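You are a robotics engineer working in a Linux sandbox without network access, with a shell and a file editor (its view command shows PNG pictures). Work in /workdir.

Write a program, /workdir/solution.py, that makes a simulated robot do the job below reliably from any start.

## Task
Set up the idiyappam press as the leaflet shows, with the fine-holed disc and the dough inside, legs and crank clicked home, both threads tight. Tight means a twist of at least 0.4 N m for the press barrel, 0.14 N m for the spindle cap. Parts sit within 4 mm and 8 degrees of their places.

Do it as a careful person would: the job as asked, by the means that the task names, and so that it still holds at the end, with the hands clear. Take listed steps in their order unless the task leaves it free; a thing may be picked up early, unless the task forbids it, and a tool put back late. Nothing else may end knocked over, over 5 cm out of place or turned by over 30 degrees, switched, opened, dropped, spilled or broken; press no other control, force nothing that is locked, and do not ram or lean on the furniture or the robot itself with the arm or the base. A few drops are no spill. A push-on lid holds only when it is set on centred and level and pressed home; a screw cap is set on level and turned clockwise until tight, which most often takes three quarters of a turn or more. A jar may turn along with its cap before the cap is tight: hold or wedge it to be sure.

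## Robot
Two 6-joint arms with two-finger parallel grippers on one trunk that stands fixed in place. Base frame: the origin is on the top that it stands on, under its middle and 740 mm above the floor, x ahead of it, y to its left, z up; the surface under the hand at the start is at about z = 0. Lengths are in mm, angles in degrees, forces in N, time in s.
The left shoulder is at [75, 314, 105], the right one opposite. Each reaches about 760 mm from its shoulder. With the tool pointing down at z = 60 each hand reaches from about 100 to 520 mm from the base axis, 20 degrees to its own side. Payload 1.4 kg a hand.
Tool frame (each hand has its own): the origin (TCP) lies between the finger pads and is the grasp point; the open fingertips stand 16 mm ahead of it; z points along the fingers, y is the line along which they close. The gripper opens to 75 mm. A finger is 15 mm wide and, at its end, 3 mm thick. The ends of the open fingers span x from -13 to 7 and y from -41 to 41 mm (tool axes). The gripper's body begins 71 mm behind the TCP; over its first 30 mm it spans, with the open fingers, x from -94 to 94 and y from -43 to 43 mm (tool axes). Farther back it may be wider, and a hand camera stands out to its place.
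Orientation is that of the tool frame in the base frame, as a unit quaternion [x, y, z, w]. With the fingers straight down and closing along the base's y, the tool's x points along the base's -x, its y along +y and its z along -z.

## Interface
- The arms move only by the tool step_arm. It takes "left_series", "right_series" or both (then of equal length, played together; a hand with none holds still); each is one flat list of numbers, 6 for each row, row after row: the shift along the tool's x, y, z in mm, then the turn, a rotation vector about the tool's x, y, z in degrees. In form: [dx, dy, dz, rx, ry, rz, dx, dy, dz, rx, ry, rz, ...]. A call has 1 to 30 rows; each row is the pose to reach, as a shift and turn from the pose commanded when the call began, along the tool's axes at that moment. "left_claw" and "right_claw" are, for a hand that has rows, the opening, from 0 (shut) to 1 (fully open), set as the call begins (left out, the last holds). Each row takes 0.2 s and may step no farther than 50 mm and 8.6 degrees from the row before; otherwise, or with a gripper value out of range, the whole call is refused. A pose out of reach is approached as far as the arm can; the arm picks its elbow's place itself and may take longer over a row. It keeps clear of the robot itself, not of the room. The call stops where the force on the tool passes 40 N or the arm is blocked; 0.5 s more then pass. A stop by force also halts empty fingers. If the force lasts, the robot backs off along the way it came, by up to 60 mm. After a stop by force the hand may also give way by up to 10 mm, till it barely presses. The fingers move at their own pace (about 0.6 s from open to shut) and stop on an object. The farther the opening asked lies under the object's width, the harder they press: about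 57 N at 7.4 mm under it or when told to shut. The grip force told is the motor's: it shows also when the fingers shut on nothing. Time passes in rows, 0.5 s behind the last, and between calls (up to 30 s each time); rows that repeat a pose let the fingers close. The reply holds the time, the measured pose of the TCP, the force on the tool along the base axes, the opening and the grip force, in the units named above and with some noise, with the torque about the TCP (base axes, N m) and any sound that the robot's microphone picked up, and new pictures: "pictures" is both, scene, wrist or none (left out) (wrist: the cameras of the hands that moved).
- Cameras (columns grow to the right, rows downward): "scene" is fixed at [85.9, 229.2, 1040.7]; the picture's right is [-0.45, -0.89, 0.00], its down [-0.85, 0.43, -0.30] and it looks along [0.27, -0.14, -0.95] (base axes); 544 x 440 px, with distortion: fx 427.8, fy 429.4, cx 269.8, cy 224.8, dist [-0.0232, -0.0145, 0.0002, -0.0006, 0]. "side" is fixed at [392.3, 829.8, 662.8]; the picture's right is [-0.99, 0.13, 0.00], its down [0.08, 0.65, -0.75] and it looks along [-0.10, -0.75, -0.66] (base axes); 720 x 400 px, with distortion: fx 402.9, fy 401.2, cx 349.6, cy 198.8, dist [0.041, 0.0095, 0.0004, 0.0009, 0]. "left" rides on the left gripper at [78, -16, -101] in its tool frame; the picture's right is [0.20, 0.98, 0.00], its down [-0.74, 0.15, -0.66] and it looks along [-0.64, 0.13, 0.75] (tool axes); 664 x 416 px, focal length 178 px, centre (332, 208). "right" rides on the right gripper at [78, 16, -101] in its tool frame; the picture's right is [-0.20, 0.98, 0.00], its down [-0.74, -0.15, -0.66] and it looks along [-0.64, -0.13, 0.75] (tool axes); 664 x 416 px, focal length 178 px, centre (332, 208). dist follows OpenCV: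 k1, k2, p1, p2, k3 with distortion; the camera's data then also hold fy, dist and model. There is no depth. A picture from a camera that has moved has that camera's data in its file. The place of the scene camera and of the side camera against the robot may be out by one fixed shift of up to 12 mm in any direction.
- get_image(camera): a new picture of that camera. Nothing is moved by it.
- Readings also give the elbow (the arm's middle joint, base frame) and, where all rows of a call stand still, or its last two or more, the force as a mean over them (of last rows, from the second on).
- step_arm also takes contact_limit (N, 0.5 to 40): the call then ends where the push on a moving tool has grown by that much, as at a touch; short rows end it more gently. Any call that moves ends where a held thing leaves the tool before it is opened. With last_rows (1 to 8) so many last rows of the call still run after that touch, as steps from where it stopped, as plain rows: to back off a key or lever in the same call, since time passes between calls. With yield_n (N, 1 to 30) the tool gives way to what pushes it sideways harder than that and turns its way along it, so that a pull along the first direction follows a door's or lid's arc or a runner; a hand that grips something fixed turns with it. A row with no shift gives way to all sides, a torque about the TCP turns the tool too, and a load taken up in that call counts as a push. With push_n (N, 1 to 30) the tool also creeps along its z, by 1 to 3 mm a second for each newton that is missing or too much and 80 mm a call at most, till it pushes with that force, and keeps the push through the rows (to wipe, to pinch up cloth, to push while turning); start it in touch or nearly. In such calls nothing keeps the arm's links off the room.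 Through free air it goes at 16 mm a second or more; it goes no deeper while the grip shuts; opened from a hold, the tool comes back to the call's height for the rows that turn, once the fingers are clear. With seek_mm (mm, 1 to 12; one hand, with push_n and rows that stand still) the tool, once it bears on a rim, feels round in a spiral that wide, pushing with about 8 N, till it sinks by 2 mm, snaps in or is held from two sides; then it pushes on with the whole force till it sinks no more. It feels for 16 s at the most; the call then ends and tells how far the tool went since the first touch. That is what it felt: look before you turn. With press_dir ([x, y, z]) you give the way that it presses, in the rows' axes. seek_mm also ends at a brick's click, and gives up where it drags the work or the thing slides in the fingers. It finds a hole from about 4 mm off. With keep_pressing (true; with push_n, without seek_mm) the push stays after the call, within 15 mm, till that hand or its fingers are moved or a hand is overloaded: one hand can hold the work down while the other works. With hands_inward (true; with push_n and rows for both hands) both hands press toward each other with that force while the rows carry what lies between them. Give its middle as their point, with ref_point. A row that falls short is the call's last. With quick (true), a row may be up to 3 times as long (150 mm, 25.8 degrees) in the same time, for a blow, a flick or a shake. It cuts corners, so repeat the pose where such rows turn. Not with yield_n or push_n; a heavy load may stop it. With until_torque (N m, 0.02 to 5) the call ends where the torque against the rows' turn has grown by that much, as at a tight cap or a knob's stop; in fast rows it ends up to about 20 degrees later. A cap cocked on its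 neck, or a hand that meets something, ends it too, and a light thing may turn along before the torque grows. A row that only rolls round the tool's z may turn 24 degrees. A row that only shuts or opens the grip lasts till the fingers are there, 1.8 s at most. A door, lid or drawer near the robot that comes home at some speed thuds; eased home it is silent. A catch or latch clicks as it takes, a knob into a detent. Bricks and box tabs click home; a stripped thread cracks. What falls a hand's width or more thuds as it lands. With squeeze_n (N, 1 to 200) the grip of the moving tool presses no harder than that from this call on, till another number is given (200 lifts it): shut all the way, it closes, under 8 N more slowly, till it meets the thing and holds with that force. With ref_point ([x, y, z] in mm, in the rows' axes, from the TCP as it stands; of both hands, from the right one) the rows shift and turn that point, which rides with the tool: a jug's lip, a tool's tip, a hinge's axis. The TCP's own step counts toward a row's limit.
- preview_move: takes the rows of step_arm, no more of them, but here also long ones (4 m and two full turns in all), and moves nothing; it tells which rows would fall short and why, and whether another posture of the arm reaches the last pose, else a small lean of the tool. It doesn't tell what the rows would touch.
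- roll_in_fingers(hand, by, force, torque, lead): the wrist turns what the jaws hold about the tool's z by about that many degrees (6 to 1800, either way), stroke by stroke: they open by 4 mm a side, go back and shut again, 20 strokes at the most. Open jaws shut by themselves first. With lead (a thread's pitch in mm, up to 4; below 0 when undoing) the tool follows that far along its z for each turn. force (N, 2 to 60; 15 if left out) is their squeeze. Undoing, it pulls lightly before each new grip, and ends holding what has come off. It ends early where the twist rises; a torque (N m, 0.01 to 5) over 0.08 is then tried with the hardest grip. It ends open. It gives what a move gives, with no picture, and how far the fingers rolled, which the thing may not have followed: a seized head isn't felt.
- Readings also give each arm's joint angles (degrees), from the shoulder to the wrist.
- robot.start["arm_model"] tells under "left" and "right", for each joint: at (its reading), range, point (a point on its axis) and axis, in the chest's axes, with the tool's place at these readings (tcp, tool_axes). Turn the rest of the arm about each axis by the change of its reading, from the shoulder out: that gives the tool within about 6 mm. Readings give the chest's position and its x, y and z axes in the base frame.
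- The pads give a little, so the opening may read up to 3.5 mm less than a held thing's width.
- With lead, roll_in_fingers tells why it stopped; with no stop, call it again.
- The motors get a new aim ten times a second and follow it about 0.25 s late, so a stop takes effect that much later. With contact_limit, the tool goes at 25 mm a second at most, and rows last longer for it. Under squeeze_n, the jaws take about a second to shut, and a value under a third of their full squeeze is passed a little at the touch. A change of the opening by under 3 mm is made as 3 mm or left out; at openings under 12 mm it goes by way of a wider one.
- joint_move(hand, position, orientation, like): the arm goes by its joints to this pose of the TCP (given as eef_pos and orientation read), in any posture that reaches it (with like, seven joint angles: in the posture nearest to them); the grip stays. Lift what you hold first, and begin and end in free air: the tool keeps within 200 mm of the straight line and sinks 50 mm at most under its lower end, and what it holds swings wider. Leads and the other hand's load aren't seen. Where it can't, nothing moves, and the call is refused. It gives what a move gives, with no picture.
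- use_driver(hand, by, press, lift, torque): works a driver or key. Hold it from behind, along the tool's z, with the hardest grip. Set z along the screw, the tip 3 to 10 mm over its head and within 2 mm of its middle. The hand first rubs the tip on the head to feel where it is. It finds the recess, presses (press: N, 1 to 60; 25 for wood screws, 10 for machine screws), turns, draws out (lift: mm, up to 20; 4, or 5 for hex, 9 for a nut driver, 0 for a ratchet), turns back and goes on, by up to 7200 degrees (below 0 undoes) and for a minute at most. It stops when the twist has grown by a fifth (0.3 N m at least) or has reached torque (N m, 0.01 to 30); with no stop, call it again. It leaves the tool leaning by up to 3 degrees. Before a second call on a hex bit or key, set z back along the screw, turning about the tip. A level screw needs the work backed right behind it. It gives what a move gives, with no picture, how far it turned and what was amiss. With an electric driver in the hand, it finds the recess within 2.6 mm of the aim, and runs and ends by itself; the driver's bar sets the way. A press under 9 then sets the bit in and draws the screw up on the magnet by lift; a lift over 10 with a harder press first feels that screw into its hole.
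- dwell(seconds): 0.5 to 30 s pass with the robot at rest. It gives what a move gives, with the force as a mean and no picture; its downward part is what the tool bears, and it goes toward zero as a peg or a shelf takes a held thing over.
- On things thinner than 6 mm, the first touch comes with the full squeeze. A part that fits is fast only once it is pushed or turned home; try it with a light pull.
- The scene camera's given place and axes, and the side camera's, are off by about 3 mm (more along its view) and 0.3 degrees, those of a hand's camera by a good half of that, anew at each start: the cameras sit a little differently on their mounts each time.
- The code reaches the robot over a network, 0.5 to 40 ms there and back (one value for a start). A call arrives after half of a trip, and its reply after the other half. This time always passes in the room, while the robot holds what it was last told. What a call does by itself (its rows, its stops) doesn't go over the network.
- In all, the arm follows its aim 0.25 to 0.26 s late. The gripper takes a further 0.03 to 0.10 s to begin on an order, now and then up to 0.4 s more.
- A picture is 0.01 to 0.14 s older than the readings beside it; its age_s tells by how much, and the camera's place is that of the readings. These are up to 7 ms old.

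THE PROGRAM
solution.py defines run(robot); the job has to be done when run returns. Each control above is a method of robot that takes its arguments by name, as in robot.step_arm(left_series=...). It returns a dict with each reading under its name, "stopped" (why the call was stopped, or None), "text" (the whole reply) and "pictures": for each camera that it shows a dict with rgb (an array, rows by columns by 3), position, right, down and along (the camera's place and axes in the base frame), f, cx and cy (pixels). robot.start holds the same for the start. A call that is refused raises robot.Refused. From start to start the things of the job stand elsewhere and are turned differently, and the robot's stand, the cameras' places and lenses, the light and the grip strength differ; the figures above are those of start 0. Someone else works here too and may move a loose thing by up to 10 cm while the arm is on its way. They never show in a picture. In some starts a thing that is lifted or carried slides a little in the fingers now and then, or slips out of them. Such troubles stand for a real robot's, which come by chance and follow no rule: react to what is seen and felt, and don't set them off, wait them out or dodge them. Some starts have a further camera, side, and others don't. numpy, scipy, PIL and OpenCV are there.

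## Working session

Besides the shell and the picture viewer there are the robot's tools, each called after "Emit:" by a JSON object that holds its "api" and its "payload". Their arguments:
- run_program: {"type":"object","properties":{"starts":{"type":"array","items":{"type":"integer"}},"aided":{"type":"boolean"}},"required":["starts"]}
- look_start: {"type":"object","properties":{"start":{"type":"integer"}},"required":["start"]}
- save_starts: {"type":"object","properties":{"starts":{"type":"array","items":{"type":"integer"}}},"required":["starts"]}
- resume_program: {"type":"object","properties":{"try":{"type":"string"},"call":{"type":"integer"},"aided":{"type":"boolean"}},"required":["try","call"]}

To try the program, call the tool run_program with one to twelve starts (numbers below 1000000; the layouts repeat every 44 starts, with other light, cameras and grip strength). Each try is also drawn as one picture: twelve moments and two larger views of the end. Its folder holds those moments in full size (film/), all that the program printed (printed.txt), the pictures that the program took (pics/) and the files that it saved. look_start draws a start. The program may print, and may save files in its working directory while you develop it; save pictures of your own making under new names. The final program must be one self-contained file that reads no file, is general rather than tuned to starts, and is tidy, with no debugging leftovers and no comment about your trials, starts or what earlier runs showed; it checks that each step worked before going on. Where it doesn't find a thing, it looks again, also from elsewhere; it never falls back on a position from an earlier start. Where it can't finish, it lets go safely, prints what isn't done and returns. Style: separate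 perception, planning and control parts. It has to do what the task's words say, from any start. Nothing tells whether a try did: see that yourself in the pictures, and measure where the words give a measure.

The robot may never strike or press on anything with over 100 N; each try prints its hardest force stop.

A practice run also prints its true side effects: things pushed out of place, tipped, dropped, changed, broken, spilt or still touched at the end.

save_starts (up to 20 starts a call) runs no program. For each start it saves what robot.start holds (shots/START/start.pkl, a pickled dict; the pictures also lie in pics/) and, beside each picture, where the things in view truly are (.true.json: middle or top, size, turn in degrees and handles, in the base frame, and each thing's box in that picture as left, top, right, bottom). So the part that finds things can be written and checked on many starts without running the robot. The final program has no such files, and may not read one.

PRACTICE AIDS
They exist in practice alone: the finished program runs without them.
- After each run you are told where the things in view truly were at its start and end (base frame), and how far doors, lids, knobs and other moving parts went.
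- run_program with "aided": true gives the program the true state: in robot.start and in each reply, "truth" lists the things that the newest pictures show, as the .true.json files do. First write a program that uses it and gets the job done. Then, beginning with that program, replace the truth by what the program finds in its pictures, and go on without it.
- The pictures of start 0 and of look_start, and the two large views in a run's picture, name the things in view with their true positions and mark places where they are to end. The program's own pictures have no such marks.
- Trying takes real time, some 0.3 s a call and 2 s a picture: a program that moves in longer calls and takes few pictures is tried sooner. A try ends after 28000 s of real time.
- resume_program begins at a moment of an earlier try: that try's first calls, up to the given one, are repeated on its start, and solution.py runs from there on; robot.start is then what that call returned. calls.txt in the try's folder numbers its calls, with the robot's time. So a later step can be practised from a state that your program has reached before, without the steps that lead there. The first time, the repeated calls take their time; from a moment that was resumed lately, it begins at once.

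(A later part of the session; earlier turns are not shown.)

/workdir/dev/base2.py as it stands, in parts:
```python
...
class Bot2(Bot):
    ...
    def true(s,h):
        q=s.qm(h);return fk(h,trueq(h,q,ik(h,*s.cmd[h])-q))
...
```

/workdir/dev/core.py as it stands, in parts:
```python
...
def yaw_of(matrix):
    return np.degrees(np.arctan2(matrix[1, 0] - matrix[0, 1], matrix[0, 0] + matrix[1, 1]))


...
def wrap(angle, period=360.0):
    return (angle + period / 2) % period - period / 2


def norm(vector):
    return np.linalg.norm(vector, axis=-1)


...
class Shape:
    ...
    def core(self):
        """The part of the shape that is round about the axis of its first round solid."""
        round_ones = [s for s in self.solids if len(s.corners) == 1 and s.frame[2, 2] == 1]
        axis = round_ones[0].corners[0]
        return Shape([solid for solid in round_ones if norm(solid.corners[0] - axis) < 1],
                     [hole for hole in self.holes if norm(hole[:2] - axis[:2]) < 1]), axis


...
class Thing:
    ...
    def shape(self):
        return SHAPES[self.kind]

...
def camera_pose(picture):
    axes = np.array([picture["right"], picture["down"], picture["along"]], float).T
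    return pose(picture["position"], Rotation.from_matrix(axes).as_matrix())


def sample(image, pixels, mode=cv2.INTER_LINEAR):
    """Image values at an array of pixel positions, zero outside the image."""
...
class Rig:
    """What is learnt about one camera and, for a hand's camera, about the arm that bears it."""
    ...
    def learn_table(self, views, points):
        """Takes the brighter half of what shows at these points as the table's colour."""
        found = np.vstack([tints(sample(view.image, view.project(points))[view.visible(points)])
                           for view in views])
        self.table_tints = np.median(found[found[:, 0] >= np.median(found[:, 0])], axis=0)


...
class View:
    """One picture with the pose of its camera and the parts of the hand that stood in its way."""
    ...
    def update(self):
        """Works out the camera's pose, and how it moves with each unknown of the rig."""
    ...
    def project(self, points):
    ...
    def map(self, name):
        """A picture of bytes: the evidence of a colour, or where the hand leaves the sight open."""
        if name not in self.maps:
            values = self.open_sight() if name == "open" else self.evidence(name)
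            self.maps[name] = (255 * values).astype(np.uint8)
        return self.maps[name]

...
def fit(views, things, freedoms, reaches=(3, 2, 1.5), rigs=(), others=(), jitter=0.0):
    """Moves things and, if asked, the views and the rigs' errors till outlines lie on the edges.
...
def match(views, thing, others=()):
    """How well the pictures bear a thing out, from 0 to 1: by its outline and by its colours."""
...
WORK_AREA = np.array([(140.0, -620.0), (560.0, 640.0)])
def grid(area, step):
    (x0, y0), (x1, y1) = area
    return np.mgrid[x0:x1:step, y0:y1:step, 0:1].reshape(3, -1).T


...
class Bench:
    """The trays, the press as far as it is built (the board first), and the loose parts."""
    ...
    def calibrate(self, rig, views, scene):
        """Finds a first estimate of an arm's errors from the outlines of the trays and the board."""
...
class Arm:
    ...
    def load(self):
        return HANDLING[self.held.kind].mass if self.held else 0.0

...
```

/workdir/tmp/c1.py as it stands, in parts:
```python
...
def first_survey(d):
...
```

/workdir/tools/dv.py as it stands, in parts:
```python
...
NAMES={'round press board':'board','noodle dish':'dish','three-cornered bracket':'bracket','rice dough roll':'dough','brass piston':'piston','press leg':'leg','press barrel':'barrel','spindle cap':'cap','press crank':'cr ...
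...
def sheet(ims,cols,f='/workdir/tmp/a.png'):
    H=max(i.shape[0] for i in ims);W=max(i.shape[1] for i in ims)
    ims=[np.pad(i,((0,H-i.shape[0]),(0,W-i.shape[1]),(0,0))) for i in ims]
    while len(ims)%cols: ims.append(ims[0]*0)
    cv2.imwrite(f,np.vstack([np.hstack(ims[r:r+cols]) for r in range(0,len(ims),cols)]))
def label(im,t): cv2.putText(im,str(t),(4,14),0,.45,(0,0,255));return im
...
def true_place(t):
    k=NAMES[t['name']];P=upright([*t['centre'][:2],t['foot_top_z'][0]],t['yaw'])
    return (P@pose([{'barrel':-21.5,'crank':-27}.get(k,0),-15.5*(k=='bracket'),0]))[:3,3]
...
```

```bash
cd /workdir; export OMP_NUM_THREADS=1; nproc; ls -d runs/*/views | tr '\n' ' '; echo; for d in runs/02[3-6]*; do grep -E "^ +[0-9]+ +(left|right) \[" $d/out.txt | head -2 | sed "s|^|${d:5} |" | cut -c1-140; done | awk 'NR<=70'
```

```text
1
runs/021_start0/views runs/021_start1/views runs/021_start2/views runs/021_start3/views runs/022_start0/views runs/022_start1/views runs/022_start2/views runs/022_start3/views runs/022_start4/views runs/022_start5/views runs/023_start0/views runs/023_start1/views runs/023_start4/views runs/023_start5/views runs/023_start6/views runs/023_start7/views runs/023_start8/views runs/023_start9/views runs/024_start10/views runs/024_start11/views runs/024_start12/views runs/024_start13/views runs/024_start14/views runs/024_start15/views runs/024_start16/views runs/024_start17/views runs/025_start15/views runs/025_start16/views runs/025_start44/views runs/025_start45/views runs/025_start46/views runs/025_start47/views runs/025_start48/views runs/025_start49/views runs/026_start50/views runs/026_start51/views runs/026_start52/views runs/026_start53/views runs/026_start54/views runs/026_start55/views runs/026_start56/views runs/026_start57/views 
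023_start0   48  left [ -0.3   0.2   0.6  -4.1  -1.2  -1.5  -2.1  -0.4   6.    0.   -0.1  -0.  -10.7  -1.5   5.1  -0.2  -0.8  -0. ]
023_start0   48  right [-0.8  0.2  0.4  1.7 -1.9 -2.2 -2.5  0.5  1.7  0.1  0.   0.1 11.  -2.6  1.3 -0.2 -0.7 -0. ]
023_start1   48  left [ 0.2  1.2  0.5  2.1  1.  -0.1  0.4 -2.7  1.3 -0.1  0.2  0.1  8.2  2.7 -0.  -0.  -1.7  0. ]
023_start1   48  right [  0.5   0.3   0.3  -2.5   1.9   1.8  -1.   -0.3  -1.7   0.2  -0.1  -0.1 -11.    0.3   4.7  -0.2  -0.9   0. ]
023_start4   48  left [ 0.3  0.7  1.   3.6  2.1 -3.  -1.7 -1.2 -0.2  0.1 -0.1 -0.  16.4 -0.1 -1.7  0.2 -1.5  0. ]
023_start4   48  right [ 0.2  0.2  1.1 -0.1  1.2 -1.2 -1.  -0.7  0.9  0.1  0.2  0.2  1.1 -3.3  2.1 -0.  -1.   0. ]
023_start5   48  left [-0.2  0.1  0.2  4.  -0.9  1.2 -0.6 -0.2  1.3  0.2  0.1  0.1 27.7  1.2 -3.3  0.2 -0.7 -0. ]
023_start5   48  right [-0.   0.4  0.9  0.1 -0.  -1.4 -0.  -2.  -5.8  0.1  0.3  0.2 14.3  2.7  1.5 -0.  -1.2 -0. ]
023_start6   48  left [ 0.2  0.2  1.1 -3.  -0.3 -0.1 -0.9 -1.4  0.2 -0.  -0.1 -0.  -5.8 -9.6  4.1  0.  -1.   0. ]
023_start6   48  right [ -0.    0.4   0.2  -2.9  -1.2  -1.4  -0.9  -1.   -0.7   0.2  -0.1  -0.   -7.5 -11.5   3.4  -0.2  -1.1  -0. ]
023_start7   48  left [  0.2  -0.    0.8  -2.8  -0.3  -0.7   3.1  -1.6  -1.2   0.1   0.   -0.1 -14.4   4.2   3.3  -0.   -0.8   0. ]
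023_start7   48  right [ 0.   0.5  0.8 -1.1 -0.4  0.9 -2.7  1.   0.   0.1 -0.1 -0.  -5.1  1.9  1.4 -0.2 -1.4  0. ]
023_start8   48  left [ 0.   0.2  0.9  2.9  0.1 -1.   0.9 -0.2 -1.9  0.1  0.   0.  20.6 -0.1 -2.4 -0.2 -1.1  0. ]
023_start8   48  right [ -0.8  -0.   -0.3  -3.7  -3.7  -0.5  -0.5  -0.4  -3.    0.2  -0.   -0.  -11.1  -8.6   3.4  -0.   -0.4  -0. ]
023_start9   48  left [  0.6   0.6   0.3  -3.4   2.    1.6  -0.4  -0.7  -0.2   0.3   0.2   0.2 -13.6  -4.3   1.5   0.4  -1.2   0. ]
023_start9   48  right [-0.3  0.4  0.3  0.7 -0.1 -2.9 -2.  -1.3 -1.7  0.   0.2  0.2  2.5 -1.9 -0.5 -0.  -1.1 -0. ]
024_start10   48  left [ 0.3  0.6  0.  -0.5  0.8 -1.6  0.   0.4 -0.5  0.2  0.2  0.1  7.3 -3.7 -2.3  0.2 -1.1  0. ]
024_start10   48  right [-0.4  0.   0.2 -0.7 -1.2  4.  -0.2  0.2  0.5  0.2  0.   0.   7.  -9.4  1.5 -0.1 -0.4 -0. ]
024_start11   48  left [-0.4  0.3  0.8  0.8 -1.8  0.7  0.4 -1.6 -3.   0.   0.1  0.  -1.6 -1.6  0.6 -0.2 -0.9 -0. ]
024_start11   48  right [ 0.   0.3  0.3  3.3  0.1 -1.3  1.4 -1.9 -1.7  0.1 -0.1 -0.1  6.8  1.  -2.3  0.  -1.1  0. ]
024_start12   48  left [-0.1 -0.   0.3 -1.1 -0.3 -1.8  2.  -2.8 -1.3  0.  -0.1 -0.1  1.4  2.7 -0.7 -0.1 -0.6 -0. ]
024_start12   48  right [-0.4  0.   0.3  1.1 -0.9  0.2  0.7  0.9 -0.6  0.3  0.1  0.1 10.   0.3 -0.8 -0.  -0.7 -0. ]
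024_start13   48  left [  0.2   0.2   0.5  -5.    1.2  -0.6  -2.4  -1.9  -1.6   0.2   0.1   0.2 -15.5   3.3   3.   -0.1  -0.8   0. ]
024_start13   48  right [-0.5  0.3 -0.1  1.6 -1.9 -4.  -1.2  0.2  1.5  0.  -0.1 -0.1 10.8 -1.4  0.4 -0.1 -0.7 -0. ]
024_start14   48  left [  0.8   0.    0.1  -4.6   1.8   2.1  -0.   -1.3   1.5   0.    0.    0.  -12.5   2.2   3.9   0.3  -0.5   0. ]
024_start14   48  right [-0.1  0.4 -0.1 -2.3 -1.3 -0.  -1.5  0.6  1.2  0.  -0.   0.  -1.2  0.   1.6  0.1 -0.8 -0. ]
024_start15   48  left [-0.1 -0.2  0.6  4.4  0.   1.2  1.  -0.5  0.6 -0.2  0.2  0.1 13.2  3.  -2.8 -0.2 -0.4 -0. ]
024_start15   48  right [ 0.5  0.3  0.5  0.2  1.5 -1.6 -0.1 -1.2 -2.7  0.  -0.  -0.  -3.4  4.   0.9  0.  -0.8  0. ]
024_start16   48  left [ 0.3  0.4  0.4 -0.1 -0.5  2.   1.4 -2.4  0.9 -0.1 -0.  -0.  -1.1  4.7  1.8 -0.  -0.9  0. ]
024_start16   48  right [ 0.2 -0.2  0.2  1.1 -0.5  4.5  0.7  0.4 -2.5  0.1  0.1  0.1  6.1  1.7 -1.3 -0.  -0.5  0. ]
024_start17   48  left [-0.2  0.6  0.4  0.6 -0.7  0.3  1.3 -2.   1.3 -0.1 -0.  -0.  -4.4  0.6 -0.3 -0.1 -1.3 -0. ]
024_start17   48  right [ 0.1  0.2  0.3  3.   0.3 -3.8  0.7  0.4  3.2  0.1 -0.  -0.1  5.9  3.5 -2.3  0.1 -0.9  0. ]
025_start15   47  left [-0.1 -0.2  0.4  4.6  0.   1.2  0.9 -0.3  0.6 -0.2  0.2  0.1 13.4  3.  -3.8 -0.2 -0.4 -0. ]
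025_start15   47  right [ 0.4  0.2  0.5  0.2  1.4 -1.7  0.  -1.3 -2.7 -0.  -0.  -0.1 -3.4  4.2  1.  -0.  -0.8  0. ]
025_start16   47  left [ 0.2  0.4  0.3 -0.  -0.4  1.9  1.3 -1.6  0.7 -0.1  0.   0.  -0.7  4.9  0.5 -0.  -1.   0. ]
025_start16   47  right [ 0.2 -0.2  0.1  1.1 -0.5  4.5  0.7  0.3 -2.4  0.1  0.1  0.1  6.   1.8 -1.3 -0.  -0.5  0. ]
025_start44   47  left [ -0.2   0.3  -0.2  -3.5  -1.2  -1.4   0.9  -1.2   1.3  -0.    0.   -0.  -11.5   1.6   2.9  -0.1  -0.8  -0. ]
025_start44   47  right [-0.7  0.1  0.5  1.7 -1.9 -2.1 -1.   1.4 -3.2 -0.   0.   0.  11.1  0.6  0.8 -0.2 -0.6 -0. ]
025_start45   47  left [ 0.2  1.1  0.5  2.1  1.  -0.3 -2.3 -2.1 -3.2 -0.2 -0.   0.1 10.2 -0.3 -0.3 -0.  -1.7  0. ]
025_start45   47  right [ 0.5  0.6 -0.3 -2.   1.9  2.  -0.2 -0.1 -0.8  0.  -0.2 -0.1 -9.  -2.   0.7  0.  -1.   0. ]
025_start46   47  left [  0.   -0.2  -0.   -2.1  -0.9  -2.4   0.7  -1.5   2.4   0.    0.1   0.  -18.7   1.3   1.8   0.1  -0.2   0. ]
025_start46   47  right [ 1.2  0.3  0.   3.1  3.9  0.9 -2.4  2.  -5.1  0.1 -0.1 -0.   5.3  4.4 -2.1 -0.  -1.   0. ]
025_start47   47  left [ 0.6  0.3  0.2 -2.3  1.1  0.6  1.9 -0.4  3.3 -0.1  0.2  0.1 -6.7  5.4  2.   0.  -0.7  0. ]
025_start47   47  right [ 0.2  0.7  0.5 -2.7 -0.1  0.4  1.8  0.6 -0.2 -0.2  0.1  0.  -4.   4.6  3.3 -0.  -1.4  0. ]
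025_start48   47  left [ 0.2  0.6  1.2  3.4  2.1 -3.   1.6 -0.3  2.1 -0.2  0.1  0.  13.8  6.5 -0.2  0.2 -1.6  0. ]
025_start48   47  right [-0.   0.2  0.7  0.3  1.2 -1.  -2.3  1.1 -1.2 -0.  -0.   0.  -3.5  4.   1.  -0.1 -1.1 -0. ]
025_start49   47  left [-0.4  0.2  0.3  3.9 -1.   0.9 -0.1 -3.   0.8  0.1  0.   0.1 18.7  0.8 -3.2  0.1 -0.8 -0. ]
025_start49   47  right [-0.2  0.5  0.6  0.3 -0.  -1.4  0.6 -0.6 -4.   0.2  0.1  0.   3.4  2.2  0.8  0.  -1.2 -0. ]
026_start50   47  left [  0.1   0.4   0.1  -2.1  -0.3   0.   -0.6  -1.2   1.7   0.1   0.1   0.1 -10.6  -9.6   1.4   0.   -0.9   0. ]
026_start50   47  right [ -0.2   0.5  -0.2  -2.6  -1.1  -1.5  -0.3   0.4   1.4   0.2  -0.   -0.  -12.4 -10.8   0.7  -0.1  -1.   -0. ]
026_start51   47  left [ 0.1 -0.   1.  -3.  -0.4 -0.7  0.6 -0.8  2.1 -0.1 -0.  -0.  -3.9  5.6  3.2 -0.1 -0.9  0. ]
026_start51   47  right [-0.   0.5  0.7 -1.  -0.4  1.1  0.1  1.9  3.2  0.  -0.1 -0.1  4.7  3.7  1.7 -0.1 -1.3 -0. ]
026_start52   96  left [ 0.2  0.2  1.2  2.6  0.1 -1.1  0.1 -3.   1.9 -0.   0.   0.  10.2  9.4  0.6 -0.1 -1.1  0. ]
026_start52   96  right [ -0.7  -0.2  -0.4  -3.5  -3.8  -0.6  -0.   -0.1  -0.9   0.1  -0.   -0.  -20.7   1.6   0.5   0.1  -0.3  -0. ]
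026_start53   47  left [ 0.6  0.6  0.4 -3.5  2.   1.8 -2.  -1.  -0.1  0.1  0.   0.1 -8.2 -8.7  1.3  0.3 -1.3  0. ]
026_start53   47  right [-0.2  0.4  0.1  0.9 -0.  -2.6 -0.3 -0.9  1.5  0.2  0.  -0.   8.4 -6.  -0.7 -0.1 -1.1 -0. ]
026_start54   47  left [  0.5   0.8   0.3  -0.8   0.8  -1.6   1.4  -1.8  -1.3   0.   -0.1  -0.1 -13.2  10.1   1.4   0.1  -1.3   0. ]
026_start54   47  right [ -0.1   0.    0.4  -0.9  -1.3   4.2   2.2  -1.5  -2.6  -0.1   0.1   0.  -11.4   2.4   5.9  -0.1  -0.4  -0. ]
026_start55   47  left [-0.5  0.2  0.9  0.7 -1.8  0.7 -1.3 -0.7 -0.6 -0.2 -0.1 -0.   1.3 -7.9  1.3 -0.2 -0.9 -0. ]
026_start55   47  right [-0.1  0.4  0.2  3.3  0.1 -1.4 -1.2  0.5 -3.8 -0.  -0.1 -0.   7.8 -5.5 -2.   0.  -1.1 -0. ]
026_start56   47  left [ 0.   0.2  0.2 -1.1 -0.3 -2.   1.6 -0.9  3.1 -0.   0.  -0.  -7.6  9.6  0.8 -0.1 -0.7  0. ]
026_start56   47  right [-0.2 -0.   0.5  1.  -0.8  0.2  2.   1.2 -3.  -0.1  0.1  0.   2.5  6.5  0.3 -0.  -0.7 -0. ]
026_start57   47  left [-0.2  0.4  0.2 -4.8  1.1 -0.6 -1.2 -2.5 -0.6  0.1  0.1  0.1 -9.8  0.4  2.7 -0.2 -0.9 -0. ]
026_start57   47  right [-0.8  0.2  0.2  1.4 -1.9 -3.6 -0.7  2.5  0.4  0.1  0.  -0.  12.8 -4.4  0.8 -0.1 -0.7 -0. ]
```

```bash
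cd /workdir; export OMP_NUM_THREADS=1; cat > tmp/b1.py <<'E'
import sys;sys.path.insert(0,'tools')
from dv import *
from multiprocessing import Pool
def one(s):
    st=pickle.load(open(f'shots/{s}/start.pkl','rb'));pic=st['pictures']['scene']
    T=json.load(open(f'shots/{s}/pics/000_scene.true.json'));T=T if isinstance(T,list) else T.get('things',T)
    v=View(pic,Rig(camera_pose(pic)))
    try: b=Bench(v)
    except Setback as e: return s,str(e)
    out=[]
    for t in b.things:
        c=min((x for x in T if NAMES.get(x['name'])==t.kind),key=lambda x:norm(true_place(x)-t.place))
        out.append(f"{(t.place-true_place(c))[:2].round()} {wrap(yaw_of(t.pose)-c['yaw'],t.shape.period):.0f} q{match([v],t):.2f}")
    return s,np.round(pic['position']),round(pic['f']),'head' if 'head' in st['text'] else '',*out
if __name__=='__main__':
    for r in Pool(4).imap(one,sys.argv[1:]): print(*r)
E
python tmp/b1.py 58 59 60 61 62 63 $(seq 88 101)
```

```text
58 [  77.    3. 1062.] 395  [2. 9.] 0 q0.74 [2. 7.] -0 q0.61 [1. 8.] 0 q0.70
59 [ 294.  331. 1092.] 332  [-0. -8.] 1 q0.56 [ 2. -8.] -0 q0.68 [-0. -8.] 0 q0.68
60 [ 103.  145. 1023.] 496  [-13.  -5.] -0 q0.55 [-18.  -6.] 0 q0.36 [-15.  -5.] 0 q0.74
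61 [  66.  -46. 1061.] 410  [ 7. -1.] -0 q0.74 [ 9. -2.] -0 q0.66 [ 7. -1.] -0 q0.75
62 [  20. -108. 1028.] 418  [4. 5.] -0 q0.69 [6. 4.] 0 q0.63 [5. 5.] 0 q0.77
63 [ 104. -189. 1014.] 379  [ 6. -8.] 1 q0.50 [ 7. -9.] 0 q0.43 [ 6. -8.] -0 q0.76
88 [-143.    5. 1346.] 580  [-8. -6.] 0 q0.58 [-5. -8.] 0 q0.55 [-7. -8.] -0 q0.73
89 [  72.  -88. 1044.] 401  [-1.  6.] 0 q0.74 [-1.  4.] -0 q0.60 [-1.  5.] 0 q0.76
90 [   1.  -52. 1050.] 423  [-6. -8.] 0 q0.69 [ -5. -11.] -0 q0.65 [-6. -9.] 0 q0.71
91 [ -12.   45. 1022.] 510  [-7. -0.] 1 q0.62 [-6. -1.] -0 q0.40 [-7. -1.] 0 q0.73
92 [ -39.  399. 1027.] 430  [-4. -6.] -0 q0.53 [-4. -6.] -0 q0.61 [-4. -5.] -0 q0.68
93 [ 216. -426. 1384.] 517  [-5. -4.] 1 q0.71 [-2. -5.] 1 q0.38 [-4. -5.] 1 q0.73
94 [  10.  -75. 1044.] 391  [ 0. -2.] -0 q0.60 [-1. -3.] -0 q0.62 [-1. -2.] 0 q0.73
95 [ 319.  288. 1097.] 336  [11.  9.] 0 q0.78 [11.  9.] -0 q0.51 [10.  8.] -0 q0.66
96 [ 105.  251. 1035.] 431  [-11. -11.] -0 q0.54 [-12. -14.] -0 q0.58 [-13. -12.] 0 q0.66
97 [256. 223. 995.] 479  [-12.   0.] 0 q0.52 [36.  7.] -70 q0.26 [-14.   1.] 0 q0.70
98 the board is not in sight
99 [ -13.  -55. 1026.] 452  [8. 1.] -1 q0.70 [6. 0.] -0 q0.65 [7. 0.] -0 q0.78
100 [ 320. -383. 1020.] 393  [1. 4.] 0 q0.70 [4. 3.] 0 q0.46 [2. 3.] 0 q0.67
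101 [ 104.   57. 1034.] 418  [-13.   0.] -0 q0.68 [-19.  -1.] -1 q0.27 [-17.  -0.] 0 q0.68
```

```bash
cd /workdir; export OMP_NUM_THREADS=1; python - <<'E'
import sys;sys.path.insert(0,'tools')
from dv import *
ims=[]
for s in (97,98,101,60):
    st=pickle.load(open(f'shots/{s}/start.pkl','rb'));pic=st['pictures']['scene'];print(s,pic['position'],pic['f'],pic['rgb'].shape,[l for l in st['text'].split('\n') if 'head' in l])
    ims.append(label(np.ascontiguousarray(pic['rgb'][:,:,::-1]),s))
sheet(ims,2)
E
```

```text
97 [256.  223.  995.4] 478.9 (440, 544, 3) []
98 [ 279.7 -562.1 1338. ] 501.3 (440, 544, 3) []
101 [ 103.8   56.8 1033.5] 418.5 (440, 544, 3) []
60 [ 102.7  144.9 1023.3] 496.2 (440, 544, 3) []
```

View /workdir/tmp/a.png

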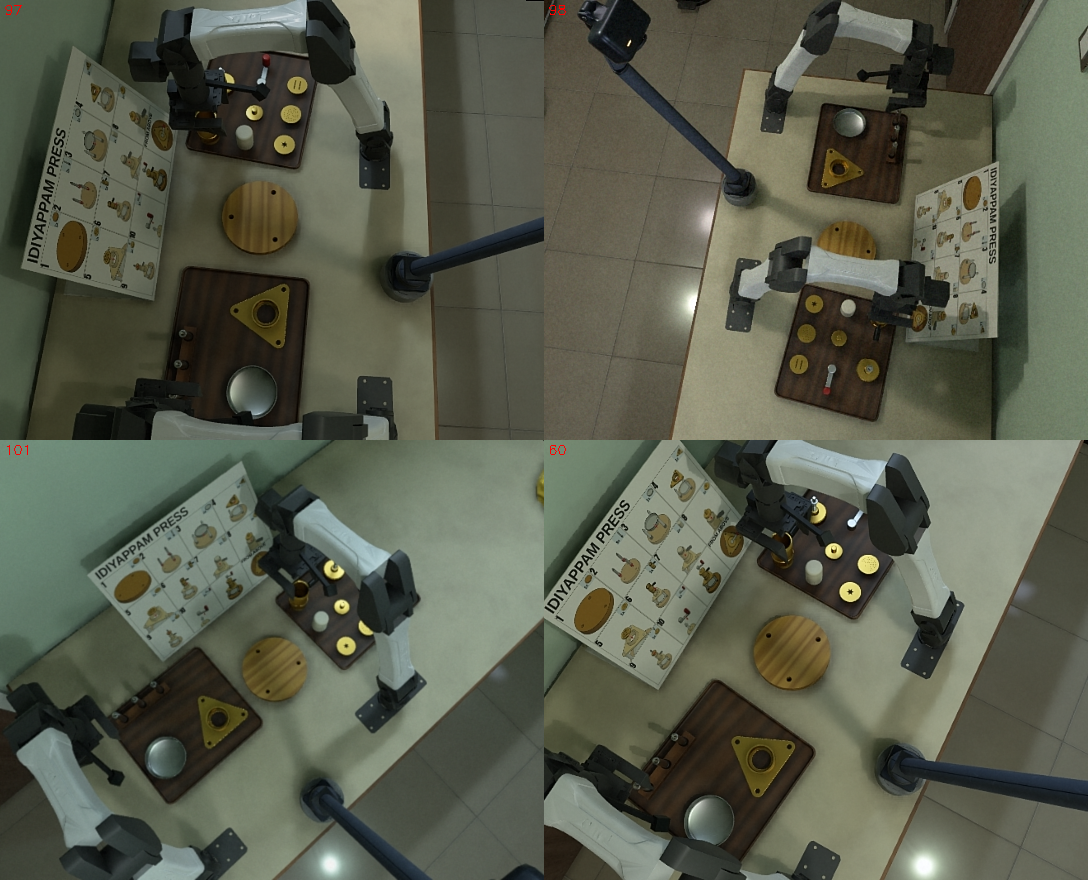

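Emit:
{"api": "save_starts", "payload": {"starts": [102,103,104,105,106,107,132,133,134,135,136,137,138,139,140,141,142,143,144,145]}}

```text
shots/102: start.pkl, pics/000_scene.true.json, pics/000_right.true.json, pics/000_left.true.json, pics/000_side.true.json
shots/103: start.pkl, pics/000_scene.true.json, pics/000_right.true.json, pics/000_left.true.json, pics/000_side.true.json
shots/104: start.pkl, pics/000_scene.true.json, pics/000_right.true.json, pics/000_left.true.json, pics/000_side.true.json
shots/105: start.pkl, pics/000_scene.true.json, pics/000_right.true.json, pics/000_left.true.json, pics/000_side.true.json
shots/106: start.pkl, pics/000_scene.true.json, pics/000_right.true.json, pics/000_left.true.json, pics/000_side.true.json
shots/107: start.pkl, pics/000_scene.true.json, pics/000_right.true.json, pics/000_left.true.json, pics/000_side.true.json
shots/132: start.pkl, pics/000_scene.true.json, pics/000_right.true.json, pics/000_left.true.json, pics/000_side.true.json
shots/133: start.pkl, pics/000_scene.true.json, pics/000_right.true.json, pics/000_left.true.json, pics/000_side.true.json
shots/134: start.pkl, pics/000_scene.true.json, pics/000_right.true.json, pics/000_left.true.json, pics/000_side.true.json
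shots/135: start.pkl, pics/000_scene.true.json, pics/000_right.true.json, pics/000_left.true.json, pics/000_side.true.json
shots/136: start.pkl, pics/000_scene.true.json, pics/000_right.true.json, pics/000_left.true.json, pics/000_side.true.json
shots/137: start.pkl, pics/000_scene.true.json, pics/000_right.true.json, pics/000_left.true.json, pics/000_side.true.json
shots/138: start.pkl, pics/000_scene.true.json, pics/000_right.true.json, pics/000_left.true.json, pics/000_side.true.json
shots/139: start.pkl, pics/000_scene.true.json, pics/000_right.true.json, pics/000_left.true.json, pics/000_side.true.json
shots/140: start.pkl, pics/000_scene.true.json, pics/000_right.true.json, pics/000_left.true.json, pics/000_side.true.json
shots/141: start.pkl, pics/000_scene.true.json, pics/000_right.true.json, pics/000_left.true.json, pics/000_side.true.json
shots/142: start.pkl, pics/000_scene.true.json, pics/000_right.true.json, pics/000_left.true.json, pics/000_side.true.json
shots/143: start.pkl, pics/000_scene.true.json, pics/000_right.true.json, pics/000_left.true.json, pics/000_side.true.json
shots/144: start.pkl, pics/000_scene.true.json, pics/000_right.true.json, pics/000_left.true.json, pics/000_side.true.json
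shots/145: start.pkl, pics/000_scene.true.json, pics/000_right.true.json, pics/000_left.true.json, pics/000_side.true.json
```

Emit:
{"api": "save_starts", "payload": {"starts": [146,147,148,149,150,151,176,177,178,179,180,181,182,183,184,185,186,187,188,189]}}

```text
shots/146: start.pkl, pics/000_scene.true.json, pics/000_right.true.json, pics/000_left.true.json, pics/000_side.true.json
shots/147: start.pkl, pics/000_scene.true.json, pics/000_right.true.json, pics/000_left.true.json, pics/000_side.true.json
shots/148: start.pkl, pics/000_scene.true.json, pics/000_right.true.json, pics/000_left.true.json, pics/000_side.true.json
shots/149: start.pkl, pics/000_scene.true.json, pics/000_right.true.json, pics/000_left.true.json, pics/000_side.true.json
shots/150: start.pkl, pics/000_scene.true.json, pics/000_right.true.json, pics/000_left.true.json, pics/000_side.true.json
shots/151: start.pkl, pics/000_scene.true.json, pics/000_right.true.json, pics/000_left.true.json, pics/000_side.true.json
shots/176: start.pkl, pics/000_scene.true.json, pics/000_right.true.json, pics/000_left.true.json, pics/000_side.true.json
shots/177: start.pkl, pics/000_scene.true.json, pics/000_right.true.json, pics/000_left.true.json, pics/000_side.true.json
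shots/178: start.pkl, pics/000_scene.true.json, pics/000_right.true.json, pics/000_left.true.json, pics/000_side.true.json
shots/179: start.pkl, pics/000_scene.true.json, pics/000_right.true.json, pics/000_left.true.json, pics/000_side.true.json
shots/180: start.pkl, pics/000_scene.true.json, pics/000_right.true.json, pics/000_left.true.json, pics/000_side.true.json
shots/181: start.pkl, pics/000_scene.true.json, pics/000_right.true.json, pics/000_left.true.json, pics/000_side.true.json
shots/182: start.pkl, pics/000_scene.true.json, pics/000_right.true.json, pics/000_left.true.json, pics/000_side.true.json
shots/183: start.pkl, pics/000_scene.true.json, pics/000_right.true.json, pics/000_left.true.json, pics/000_side.true.json
shots/184: start.pkl, pics/000_scene.true.json, pics/000_right.true.json, pics/000_left.true.json, pics/000_side.true.json
shots/185: start.pkl, pics/000_scene.true.json, pics/000_right.true.json, pics/000_left.true.json, pics/000_side.true.json
shots/186: start.pkl, pics/000_scene.true.json, pics/000_right.true.json, pics/000_left.true.json, pics/000_side.true.json
shots/187: start.pkl, pics/000_scene.true.json, pics/000_right.true.json, pics/000_left.true.json, pics/000_side.true.json
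shots/188: start.pkl, pics/000_scene.true.json, pics/000_right.true.json, pics/000_left.true.json, pics/000_side.true.json
shots/189: start.pkl, pics/000_scene.true.json, pics/000_right.true.json, pics/000_left.true.json, pics/000_side.true.json
```

```bash
cd /workdir; export OMP_NUM_THREADS=1; python tmp/b1.py $(seq 102 107) $(seq 132 151) $(seq 176 189); python - <<'E'
import sys;sys.path.insert(0,'tools')
from dv import *
import os
for s in sorted(map(int,os.listdir('shots'))):
    st=pickle.load(open(f'shots/{s}/start.pkl','rb'));pic=st['pictures']['scene']
    if pic['position'][2]<900 or 'head' in st['text']: print(s,pic['position'],pic['f'],'head' in st['text'])
E
```

```text
102 [ 268.   35. 1082.] 401  [6. 7.] -0 q0.67 [4. 6.] -0 q0.60 [5. 6.] -0 q0.75
103 the board is not in sight
104 [  77.  172. 1010.] 499  [ 4. -2.] -0 q0.58 [ 3. -3.] 0 q0.35 [ 3. -1.] 0 q0.75
105 [  63.  158. 1084.] 456  [-6. -7.] -1 q0.62 [-6. -9.] -1 q0.57 [-7. -7.] -0 q0.68
106 [  88.  137. 1087.] 420  [-1.  0.] -0 q0.60 [ 1. -0.] 1 q0.61 [-1. -0.] 0 q0.73
107 [  92.  286. 1035.] 443  [-1. -6.] -0 q0.57 [-5. -8.] -0 q0.55 [-3. -7.] -1 q0.73
132 [  99. -112. 1027.] 374  [0. 5.] -0 q0.71 [0. 3.] 0 q0.58 [-0.  3.] -0 q0.74
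133 [   2.  -44. 1036.] 431  [2. 3.] -0 q0.63 [-0.  1.] -1 q0.63 [0. 2.] -0 q0.75
134 [ -14.   -3. 1056.] 444  [-3.  1.] 0 q0.64 [-2. -0.] -0 q0.64 [-3.  1.] 0 q0.75
135 [  97.  126. 1037.] 514  [ 2. -3.] 0 q0.48 [ 0. -3.] -0 q0.52 [ 1. -3.] -0 q0.76
136 [  38.  327. 1064.] 431  [ 1. -6.] -0 q0.44 [-0. -7.] -0 q0.62 [-1. -6.] -0 q0.68
137 [ -77.  211. 1340.] 580  [-9. -2.] 0 q0.54 [-8. -4.] 0 q0.31 [-9. -3.] 0 q0.74
138 [ -19.  -64. 1039.] 403  [ 3. 11.] -0 q0.59 [5. 9.] 0 q0.60 [ 4. 10.] 1 q0.74
139 [  56.   28. 1072.] 442  [ 8. -4.] 0 q0.64 [11. -5.] 0 q0.65 [ 9. -5.] -0 q0.72
140 [ -50.  404. 1330.] 580  [ 4. -1.] -0 q0.47 [ 3. -3.] -0 q0.62 [ 3. -2.] 0 q0.76
141 [ 331.  -56. 1057.] 471  [ 6. -6.] 1 q0.67 [ 5. -6.] -0 q0.41 [ 5. -6.] 0 q0.75
142 [ 259. -399. 1389.] 506  [-1. 12.] -0 q0.67 [11. -4.] 90 q0.42 [-2. 11.] -0 q0.73
143 [  73.  132. 1076.] 440  [11.  8.] -0 q0.63 [12.  7.] 0 q0.64 [10.  7.] -0 q0.72
144 [275. 217. 999.] 452  [-3. -2.] -0 q0.60 [115.  -9.] 1 q0.30 [-6. -2.] -0 q0.73
145 [ 474. -223. 1387.] 580  [-3. -1.] 0 q0.68 [-2. -1.] 1 q0.40 [-4. -2.] 1 q0.75
146 [  44.   96. 1061.] 463  [-1. -2.] -0 q0.65 [-3. -4.] -0 q0.57 [-2. -2.] -0 q0.67
147 [ 264.   34. 1102.] 345  [ 9. 13.] 0 q0.40 [ 7. 12.] -0 q0.63 [ 6. 13.] -0 q0.75
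148 [  38.  107. 1018.] 486  [1. 3.] 0 q0.64 [1. 2.] 1 q0.32 [1. 3.] 1 q0.74
149 [  83.   78. 1085.] 398  [-4. -1.] -1 q0.71 [-6. -2.] -1 q0.60 [-6. -1.] -0 q0.72
150 [  81.  194. 1085.] 437  [ 3. -0.] -0 q0.59 [ 3. -1.] 0 q0.61 [ 2. -0.] 0 q0.71
151 [  90.  190. 1051.] 449  [-3.  5.] 0 q0.54 [-4.  4.] 0 q0.58 [-3.  4.] -1 q0.68
176 [ -25.  -46. 1008.] 443  [ -1. -15.] -0 q0.67 [  0. -16.] 0 q0.59 [ -1. -16.] -0 q0.75
177 [  68.  -71. 1047.] 405  [-1. -5.] -0 q0.70 [-3. -6.] -1 q0.64 [-2. -6.] -0 q0.75
178 [  76.  141. 1094.] 420  [-2. -0.] 0 q0.64 [-3. -2.] -0 q0.61 [-4. -1.] 0 q0.69
179 [ -25.   82. 1014.] 509  [ 2. -9.] 0 q0.54 [ 5. -9.] 0 q0.39 [ 3. -9.] 0 q0.76
180 [-228.  399. 1344.] 580  [-0.  9.] -1 q0.53 [-3.  6.] -1 q0.55 [-2.  7.] -1 q0.71
181 [ 157.  112. 1047.] 456  [ 0. -9.] 0 q0.59 [12.  5.] -90 q0.30 [ -1. -10.] -0 q0.70
182 [  29.  205. 1068.] 470  [-15.   3.] -0 q0.48 [-13.   2.] 0 q0.63 [-14.   3.] 0 q0.72
183 [  71. -114. 1041.] 404  [ 3. -4.] 0 q0.66 [ 4. -6.] -0 q0.60 [ 3. -5.] -0 q0.73
184 [  96. -211.  998.] 380  [-1. -3.] -0 q0.55 [-5. 31.] -18 q0.21 [-2. -4.] 0 q0.74
185 [ 421. -273. 1390.] 548  [-0.  5.] 1 q0.67 [-0.  6.] 0 q0.40 [-1.  6.] 0 q0.72
186 [ 294. -452. 1374.] 504  [-5.  2.] 0 q0.67 [-2.  1.] 0 q0.44 [-4.  1.] 1 q0.65
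187 [  37. -121. 1022.] 413  [3. 6.] -0 q0.72 [4. 4.] 0 q0.61 [3. 5.] 0 q0.74
188 [254. 234. 992.] 495  [-5.  2.] 0 q0.56 [10. 16.] 90 q0.29 [-7.  2.] -0 q0.76
189 [ 237. -514. 1344.] 515  [-9.  4.] 0 q0.66 [ 6. -9.] -89 q0.35 [-10.   4.] 0 q0.43
```

```bash
cd /workdir; export OMP_NUM_THREADS=1; cat > tmp/c2.py <<'E'
import sys;sys.path.insert(0,'tmp')
from c1 import *
for d in sys.argv[1:]:
    try: scene,V,rigs=first_survey(d)
    except Exception as e: print(d,'skip',repr(e));continue
    b=Bench(scene);out=[];t0=time.time()
    for h in V:
        cnt=[0];of=core.fit
        def f(*a,**k): cnt[0]+=1;return of(*a,**k)
        core.fit=f
        try: b.calibrate(rigs[h],V[h],scene)
        except Setback: cnt[0]=99
        core.fit=of;out.append((cnt[0]//2,[round(match(V[h],t),2) for t in b.things]))
    print(d,[round(match([scene],t),2) for t in b.things],out,round(time.time()-t0),flush=True)
E
python tmp/c2.py $(ls runs | grep -E "^02[3-6]")
```

```text
023_start0 [0.76, 0.6, 0.72] [(1, [0.72, 0.53, 0.84]), (1, [0.7, 0.6, 0.79])] 2
023_start1 [0.72, 0.63, 0.76] [(1, [0.73, 0.58, 0.8]), (1, [0.69, 0.57, 0.74])] 2
023_start4 [0.65, 0.58, 0.63] [(1, [0.67, 0.48, 0.74]), (1, [0.7, 0.57, 0.85])] 2
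023_start5 [0.71, 0.6, 0.67] [(1, [0.72, 0.51, 0.79]), (1, [0.71, 0.52, 0.83])] 2
023_start6 [0.52, 0.55, 0.68] [(1, [0.7, 0.5, 0.83]), (1, [0.67, 0.53, 0.75])] 2
023_start7 [0.73, 0.65, 0.74] [(1, [0.68, 0.55, 0.75]), (1, [0.73, 0.63, 0.83])] 2
023_start8 [0.75, 0.62, 0.73] [(1, [0.75, 0.53, 0.76]), (1, [0.73, 0.57, 0.85])] 2
023_start9 [0.66, 0.57, 0.72] [(1, [0.74, 0.47, 0.78]), (1, [0.78, 0.54, 0.84])] 2
024_start10 [0.7, 0.61, 0.72] [(1, [0.73, 0.55, 0.84]), (1, [0.65, 0.54, 0.79])] 2
024_start11 [0.73, 0.6, 0.71] [(1, [0.71, 0.57, 0.8]), (1, [0.76, 0.61, 0.79])] 2
024_start12 [0.67, 0.56, 0.72] [(1, [0.71, 0.48, 0.77]), (1, [0.71, 0.47, 0.83])] 2
024_start13 [0.71, 0.67, 0.7] [(1, [0.68, 0.51, 0.71]), (1, [0.68, 0.56, 0.8])] 2
024_start14 [0.75, 0.56, 0.72] [(1, [0.69, 0.44, 0.74]), (1, [0.77, 0.57, 0.86])] 2
024_start15 [0.76, 0.61, 0.72] [(1, [0.73, 0.56, 0.81]), (1, [0.76, 0.55, 0.83])] 2
024_start16 [0.69, 0.56, 0.71] [(1, [0.72, 0.43, 0.78]), (1, [0.72, 0.53, 0.81])] 2
024_start17 [0.69, 0.64, 0.78] [(1, [0.67, 0.56, 0.76]), (1, [0.7, 0.61, 0.82])] 2
025_start15 [0.76, 0.61, 0.71] [(1, [0.72, 0.56, 0.81]), (1, [0.76, 0.55, 0.82])] 2
025_start16 [0.69, 0.56, 0.72] [(1, [0.73, 0.43, 0.77]), (1, [0.73, 0.52, 0.82])] 2
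025_start44 [0.77, 0.62, 0.75] [(1, [0.75, 0.45, 0.76]), (1, [0.68, 0.53, 0.7])] 2
025_start45 [0.76, 0.61, 0.71] [(1, [0.75, 0.55, 0.76]), (1, [0.75, 0.6, 0.84])] 2
025_start46 [0.66, 0.59, 0.71] [(1, [0.65, 0.44, 0.73]), (1, [0.53, 0.49, 0.67])] 2
025_start47 [0.71, 0.56, 0.78] [(1, [0.76, 0.46, 0.8]), (1, [0.7, 0.53, 0.73])] 2
025_start48 [0.52, 0.59, 0.73] [(1, [0.68, 0.5, 0.83]), (1, [0.63, 0.55, 0.77])] 2
025_start49 [0.69, 0.61, 0.77] [(1, [0.73, 0.51, 0.8]), (1, [0.72, 0.53, 0.83])] 2
026_start50 [0.6, 0.62, 0.76] [(1, [0.66, 0.51, 0.79]), (1, [0.64, 0.56, 0.78])] 2
026_start51 [0.7, 0.47, 0.67] [(1, [0.68, 0.29, 0.71]), (1, [0.52, 0.52, 0.33])] 2
026_start52 [0.61, 0.59, 0.79] [(1, [0.71, 0.53, 0.78]), (6, [0.72, 0.57, 0.82])] 7
026_start53 [0.69, 0.59, 0.74] [(1, [0.64, 0.46, 0.68]), (1, [0.73, 0.51, 0.77])] 2
026_start54 [0.67, 0.56, 0.75] [(1, [0.69, 0.44, 0.66]), (1, [0.66, 0.46, 0.74])] 2
026_start55 [0.76, 0.6, 0.69] [(1, [0.75, 0.56, 0.72]), (1, [0.76, 0.59, 0.84])] 2
026_start56 [0.69, 0.58, 0.7] [(1, [0.71, 0.43, 0.72]), (1, [0.68, 0.47, 0.78])] 2
026_start57 [0.65, 0.5, 0.73] [(7, [0.69, 0.44, 0.73]), (1, [0.62, 0.41, 0.73])] 7
```

```bash
cd /workdir; export OMP_NUM_THREADS=1; cat > tmp/c3.py <<'E'
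import sys;sys.path.insert(0,'tmp')
from c1 import *
S={'now':[((30,20,12),.3),((8,5,3),1)],
   'wide':[((60,45,30,20,12),.3),((8,5,3),1)],
   'long':[((40,40,30,30,20,12),.3),((8,5,3),1)],
   'nojit':[((45,30,30,20,20),0),((12,8,5,3),1)],
   'jit':[((40,30,20,12),1),((8,5,3),1)]}
for d,h in (('026_start52','right'),('026_start57','left'),('026_start51','right'),('026_start51','left'),('025_start46','right')):
    scene,V,rigs=first_survey(d);b=Bench(scene);rig=rigs[h];views=V[h];marks=b.things
    table = grid(WORK_AREA, 20.0)
    rig.learn_table(views, table[sample(scene.map("pale"), scene.project(table)) > 128])
    G=[np.zeros(18),*(np.random.default_rng(1).normal(size=(7,18))*rig.spread*.7)]
    for name,sch in S.items():
        out=[];t0=time.time()
        for g in G:
            rig.errors=g.copy()
            for v in views: v.jitter[:]=0;v.update()
            for r,j in sch: fit(views,marks,[],r,[rig],jitter=j)
            out.append(round(np.mean([match(views,m) for m in marks]),2))
        print(d,h,name,[float(x) for x in out],round(time.time()-t0),flush=True)
E
python tmp/c3.py
```

```text
026_start52 right now [0.28, 0.52, 0.13, 0.7, 0.7, 0.17, 0.18, 0.23] 7
026_start52 right wide [0.7, 0.7, 0.35, 0.7, 0.7, 0.67, 0.7, 0.7] 13
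026_start52 right long [0.7, 0.7, 0.17, 0.7, 0.7, 0.5, 0.67, 0.7] 14
026_start52 right nojit [0.7, 0.7, 0.22, 0.7, 0.7, 0.38, 0.41, 0.7] 13
026_start52 right jit [0.48, 0.7, 0.15, 0.7, 0.7, 0.26, 0.29, 0.52] 10
026_start57 left now [0.34, 0.62, 0.62, 0.25, 0.16, 0.12, 0.41, 0.25] 7
026_start57 left wide [0.62, 0.62, 0.62, 0.62, 0.62, 0.62, 0.62, 0.62] 12
026_start57 left long [0.62, 0.62, 0.62, 0.62, 0.62, 0.62, 0.62, 0.62] 14
026_start57 left nojit [0.62, 0.62, 0.62, 0.62, 0.62, 0.62, 0.62, 0.62] 12
026_start57 left jit [0.62, 0.62, 0.62, 0.62, 0.25, 0.27, 0.62, 0.62] 9
026_start51 right now [0.46, 0.46, 0.48, 0.46, 0.23, 0.22, 0.46, 0.46] 7
026_start51 right wide [0.46, 0.46, 0.46, 0.46, 0.46, 0.46, 0.46, 0.46] 13
026_start51 right long [0.46, 0.46, 0.46, 0.46, 0.46, 0.46, 0.46, 0.46] 13
026_start51 right nojit [0.46, 0.46, 0.46, 0.46, 0.46, 0.46, 0.46, 0.46] 13
026_start51 right jit [0.46, 0.46, 0.46, 0.46, 0.45, 0.44, 0.46, 0.46] 10
026_start51 left now [0.56, 0.56, 0.56, 0.56, 0.56, 0.56, 0.56, 0.56] 7
026_start51 left wide [0.56, 0.56, 0.56, 0.56, 0.56, 0.56, 0.56, 0.56] 12
026_start51 left long [0.56, 0.56, 0.56, 0.56, 0.56, 0.56, 0.56, 0.56] 13
026_start51 left nojit [0.56, 0.56, 0.55, 0.56, 0.56, 0.56, 0.56, 0.56] 12
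026_start51 left jit [0.53, 0.53, 0.55, 0.51, 0.52, 0.51, 0.51, 0.53] 9
025_start46 right now [0.56, 0.56, 0.56, 0.39, 0.15, 0.56, 0.56, 0.56] 7
025_start46 right wide [0.56, 0.56, 0.56, 0.56, 0.56, 0.56, 0.56, 0.56] 13
025_start46 right long [0.56, 0.56, 0.56, 0.56, 0.56, 0.56, 0.56, 0.56] 13
025_start46 right nojit [0.56, 0.56, 0.56, 0.56, 0.56, 0.56, 0.56, 0.56] 12
025_start46 right jit [0.56, 0.56, 0.56, 0.56, 0.55, 0.56, 0.56, 0.56] 9
```

```bash
cd /workdir; export OMP_NUM_THREADS=1; grep found runs/026_start51/out.txt | head -3; python tmp/c1.py 026_start51
```

```text
  47  found tray@[344.8 459.    0. ] err[4.8 7.  0. ] yaw0.4 tilt 0.0/0
  47  found tray@[ 357.1 -100.1    0. ] err[6.1 5.9 0. ] yaw-0.0 tilt 0.0/0
  47  found board@[361.7 176.3  -0. ] err[ 4.7  6.3 -0. ] yaw-0.4 tilt 0.0/0
[('tray', array([345.72, 460.67,  -0.  ]), np.float64(99.3), 0.7), ('tray', array([356.93, -88.24,  -0.  ]), np.float64(85.9), 0.47), ('board', array([361.27, 177.73,  -0.  ]), np.float64(-90.5), 0.67)] [  2.68   1.52 -11.47   0.13  -0.18   0.06]
0.68 0.29 0.71 left [ 0.06 -0.08  0.74 -2.66 -0.28 -0.68  0.27 -0.3   2.58 -0.02 -0.   -0.02 -3.37  7.66 -0.68  0.23 -1.19  0.  ]
0.52 0.52 0.33 right [-0.27  0.73  0.18 -0.58 -0.33  1.04 -0.06  1.26  4.11  0.02 -0.06 -0.04  2.09 17.65 -2.67 -0.46 -2.03 -0.  ]
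```

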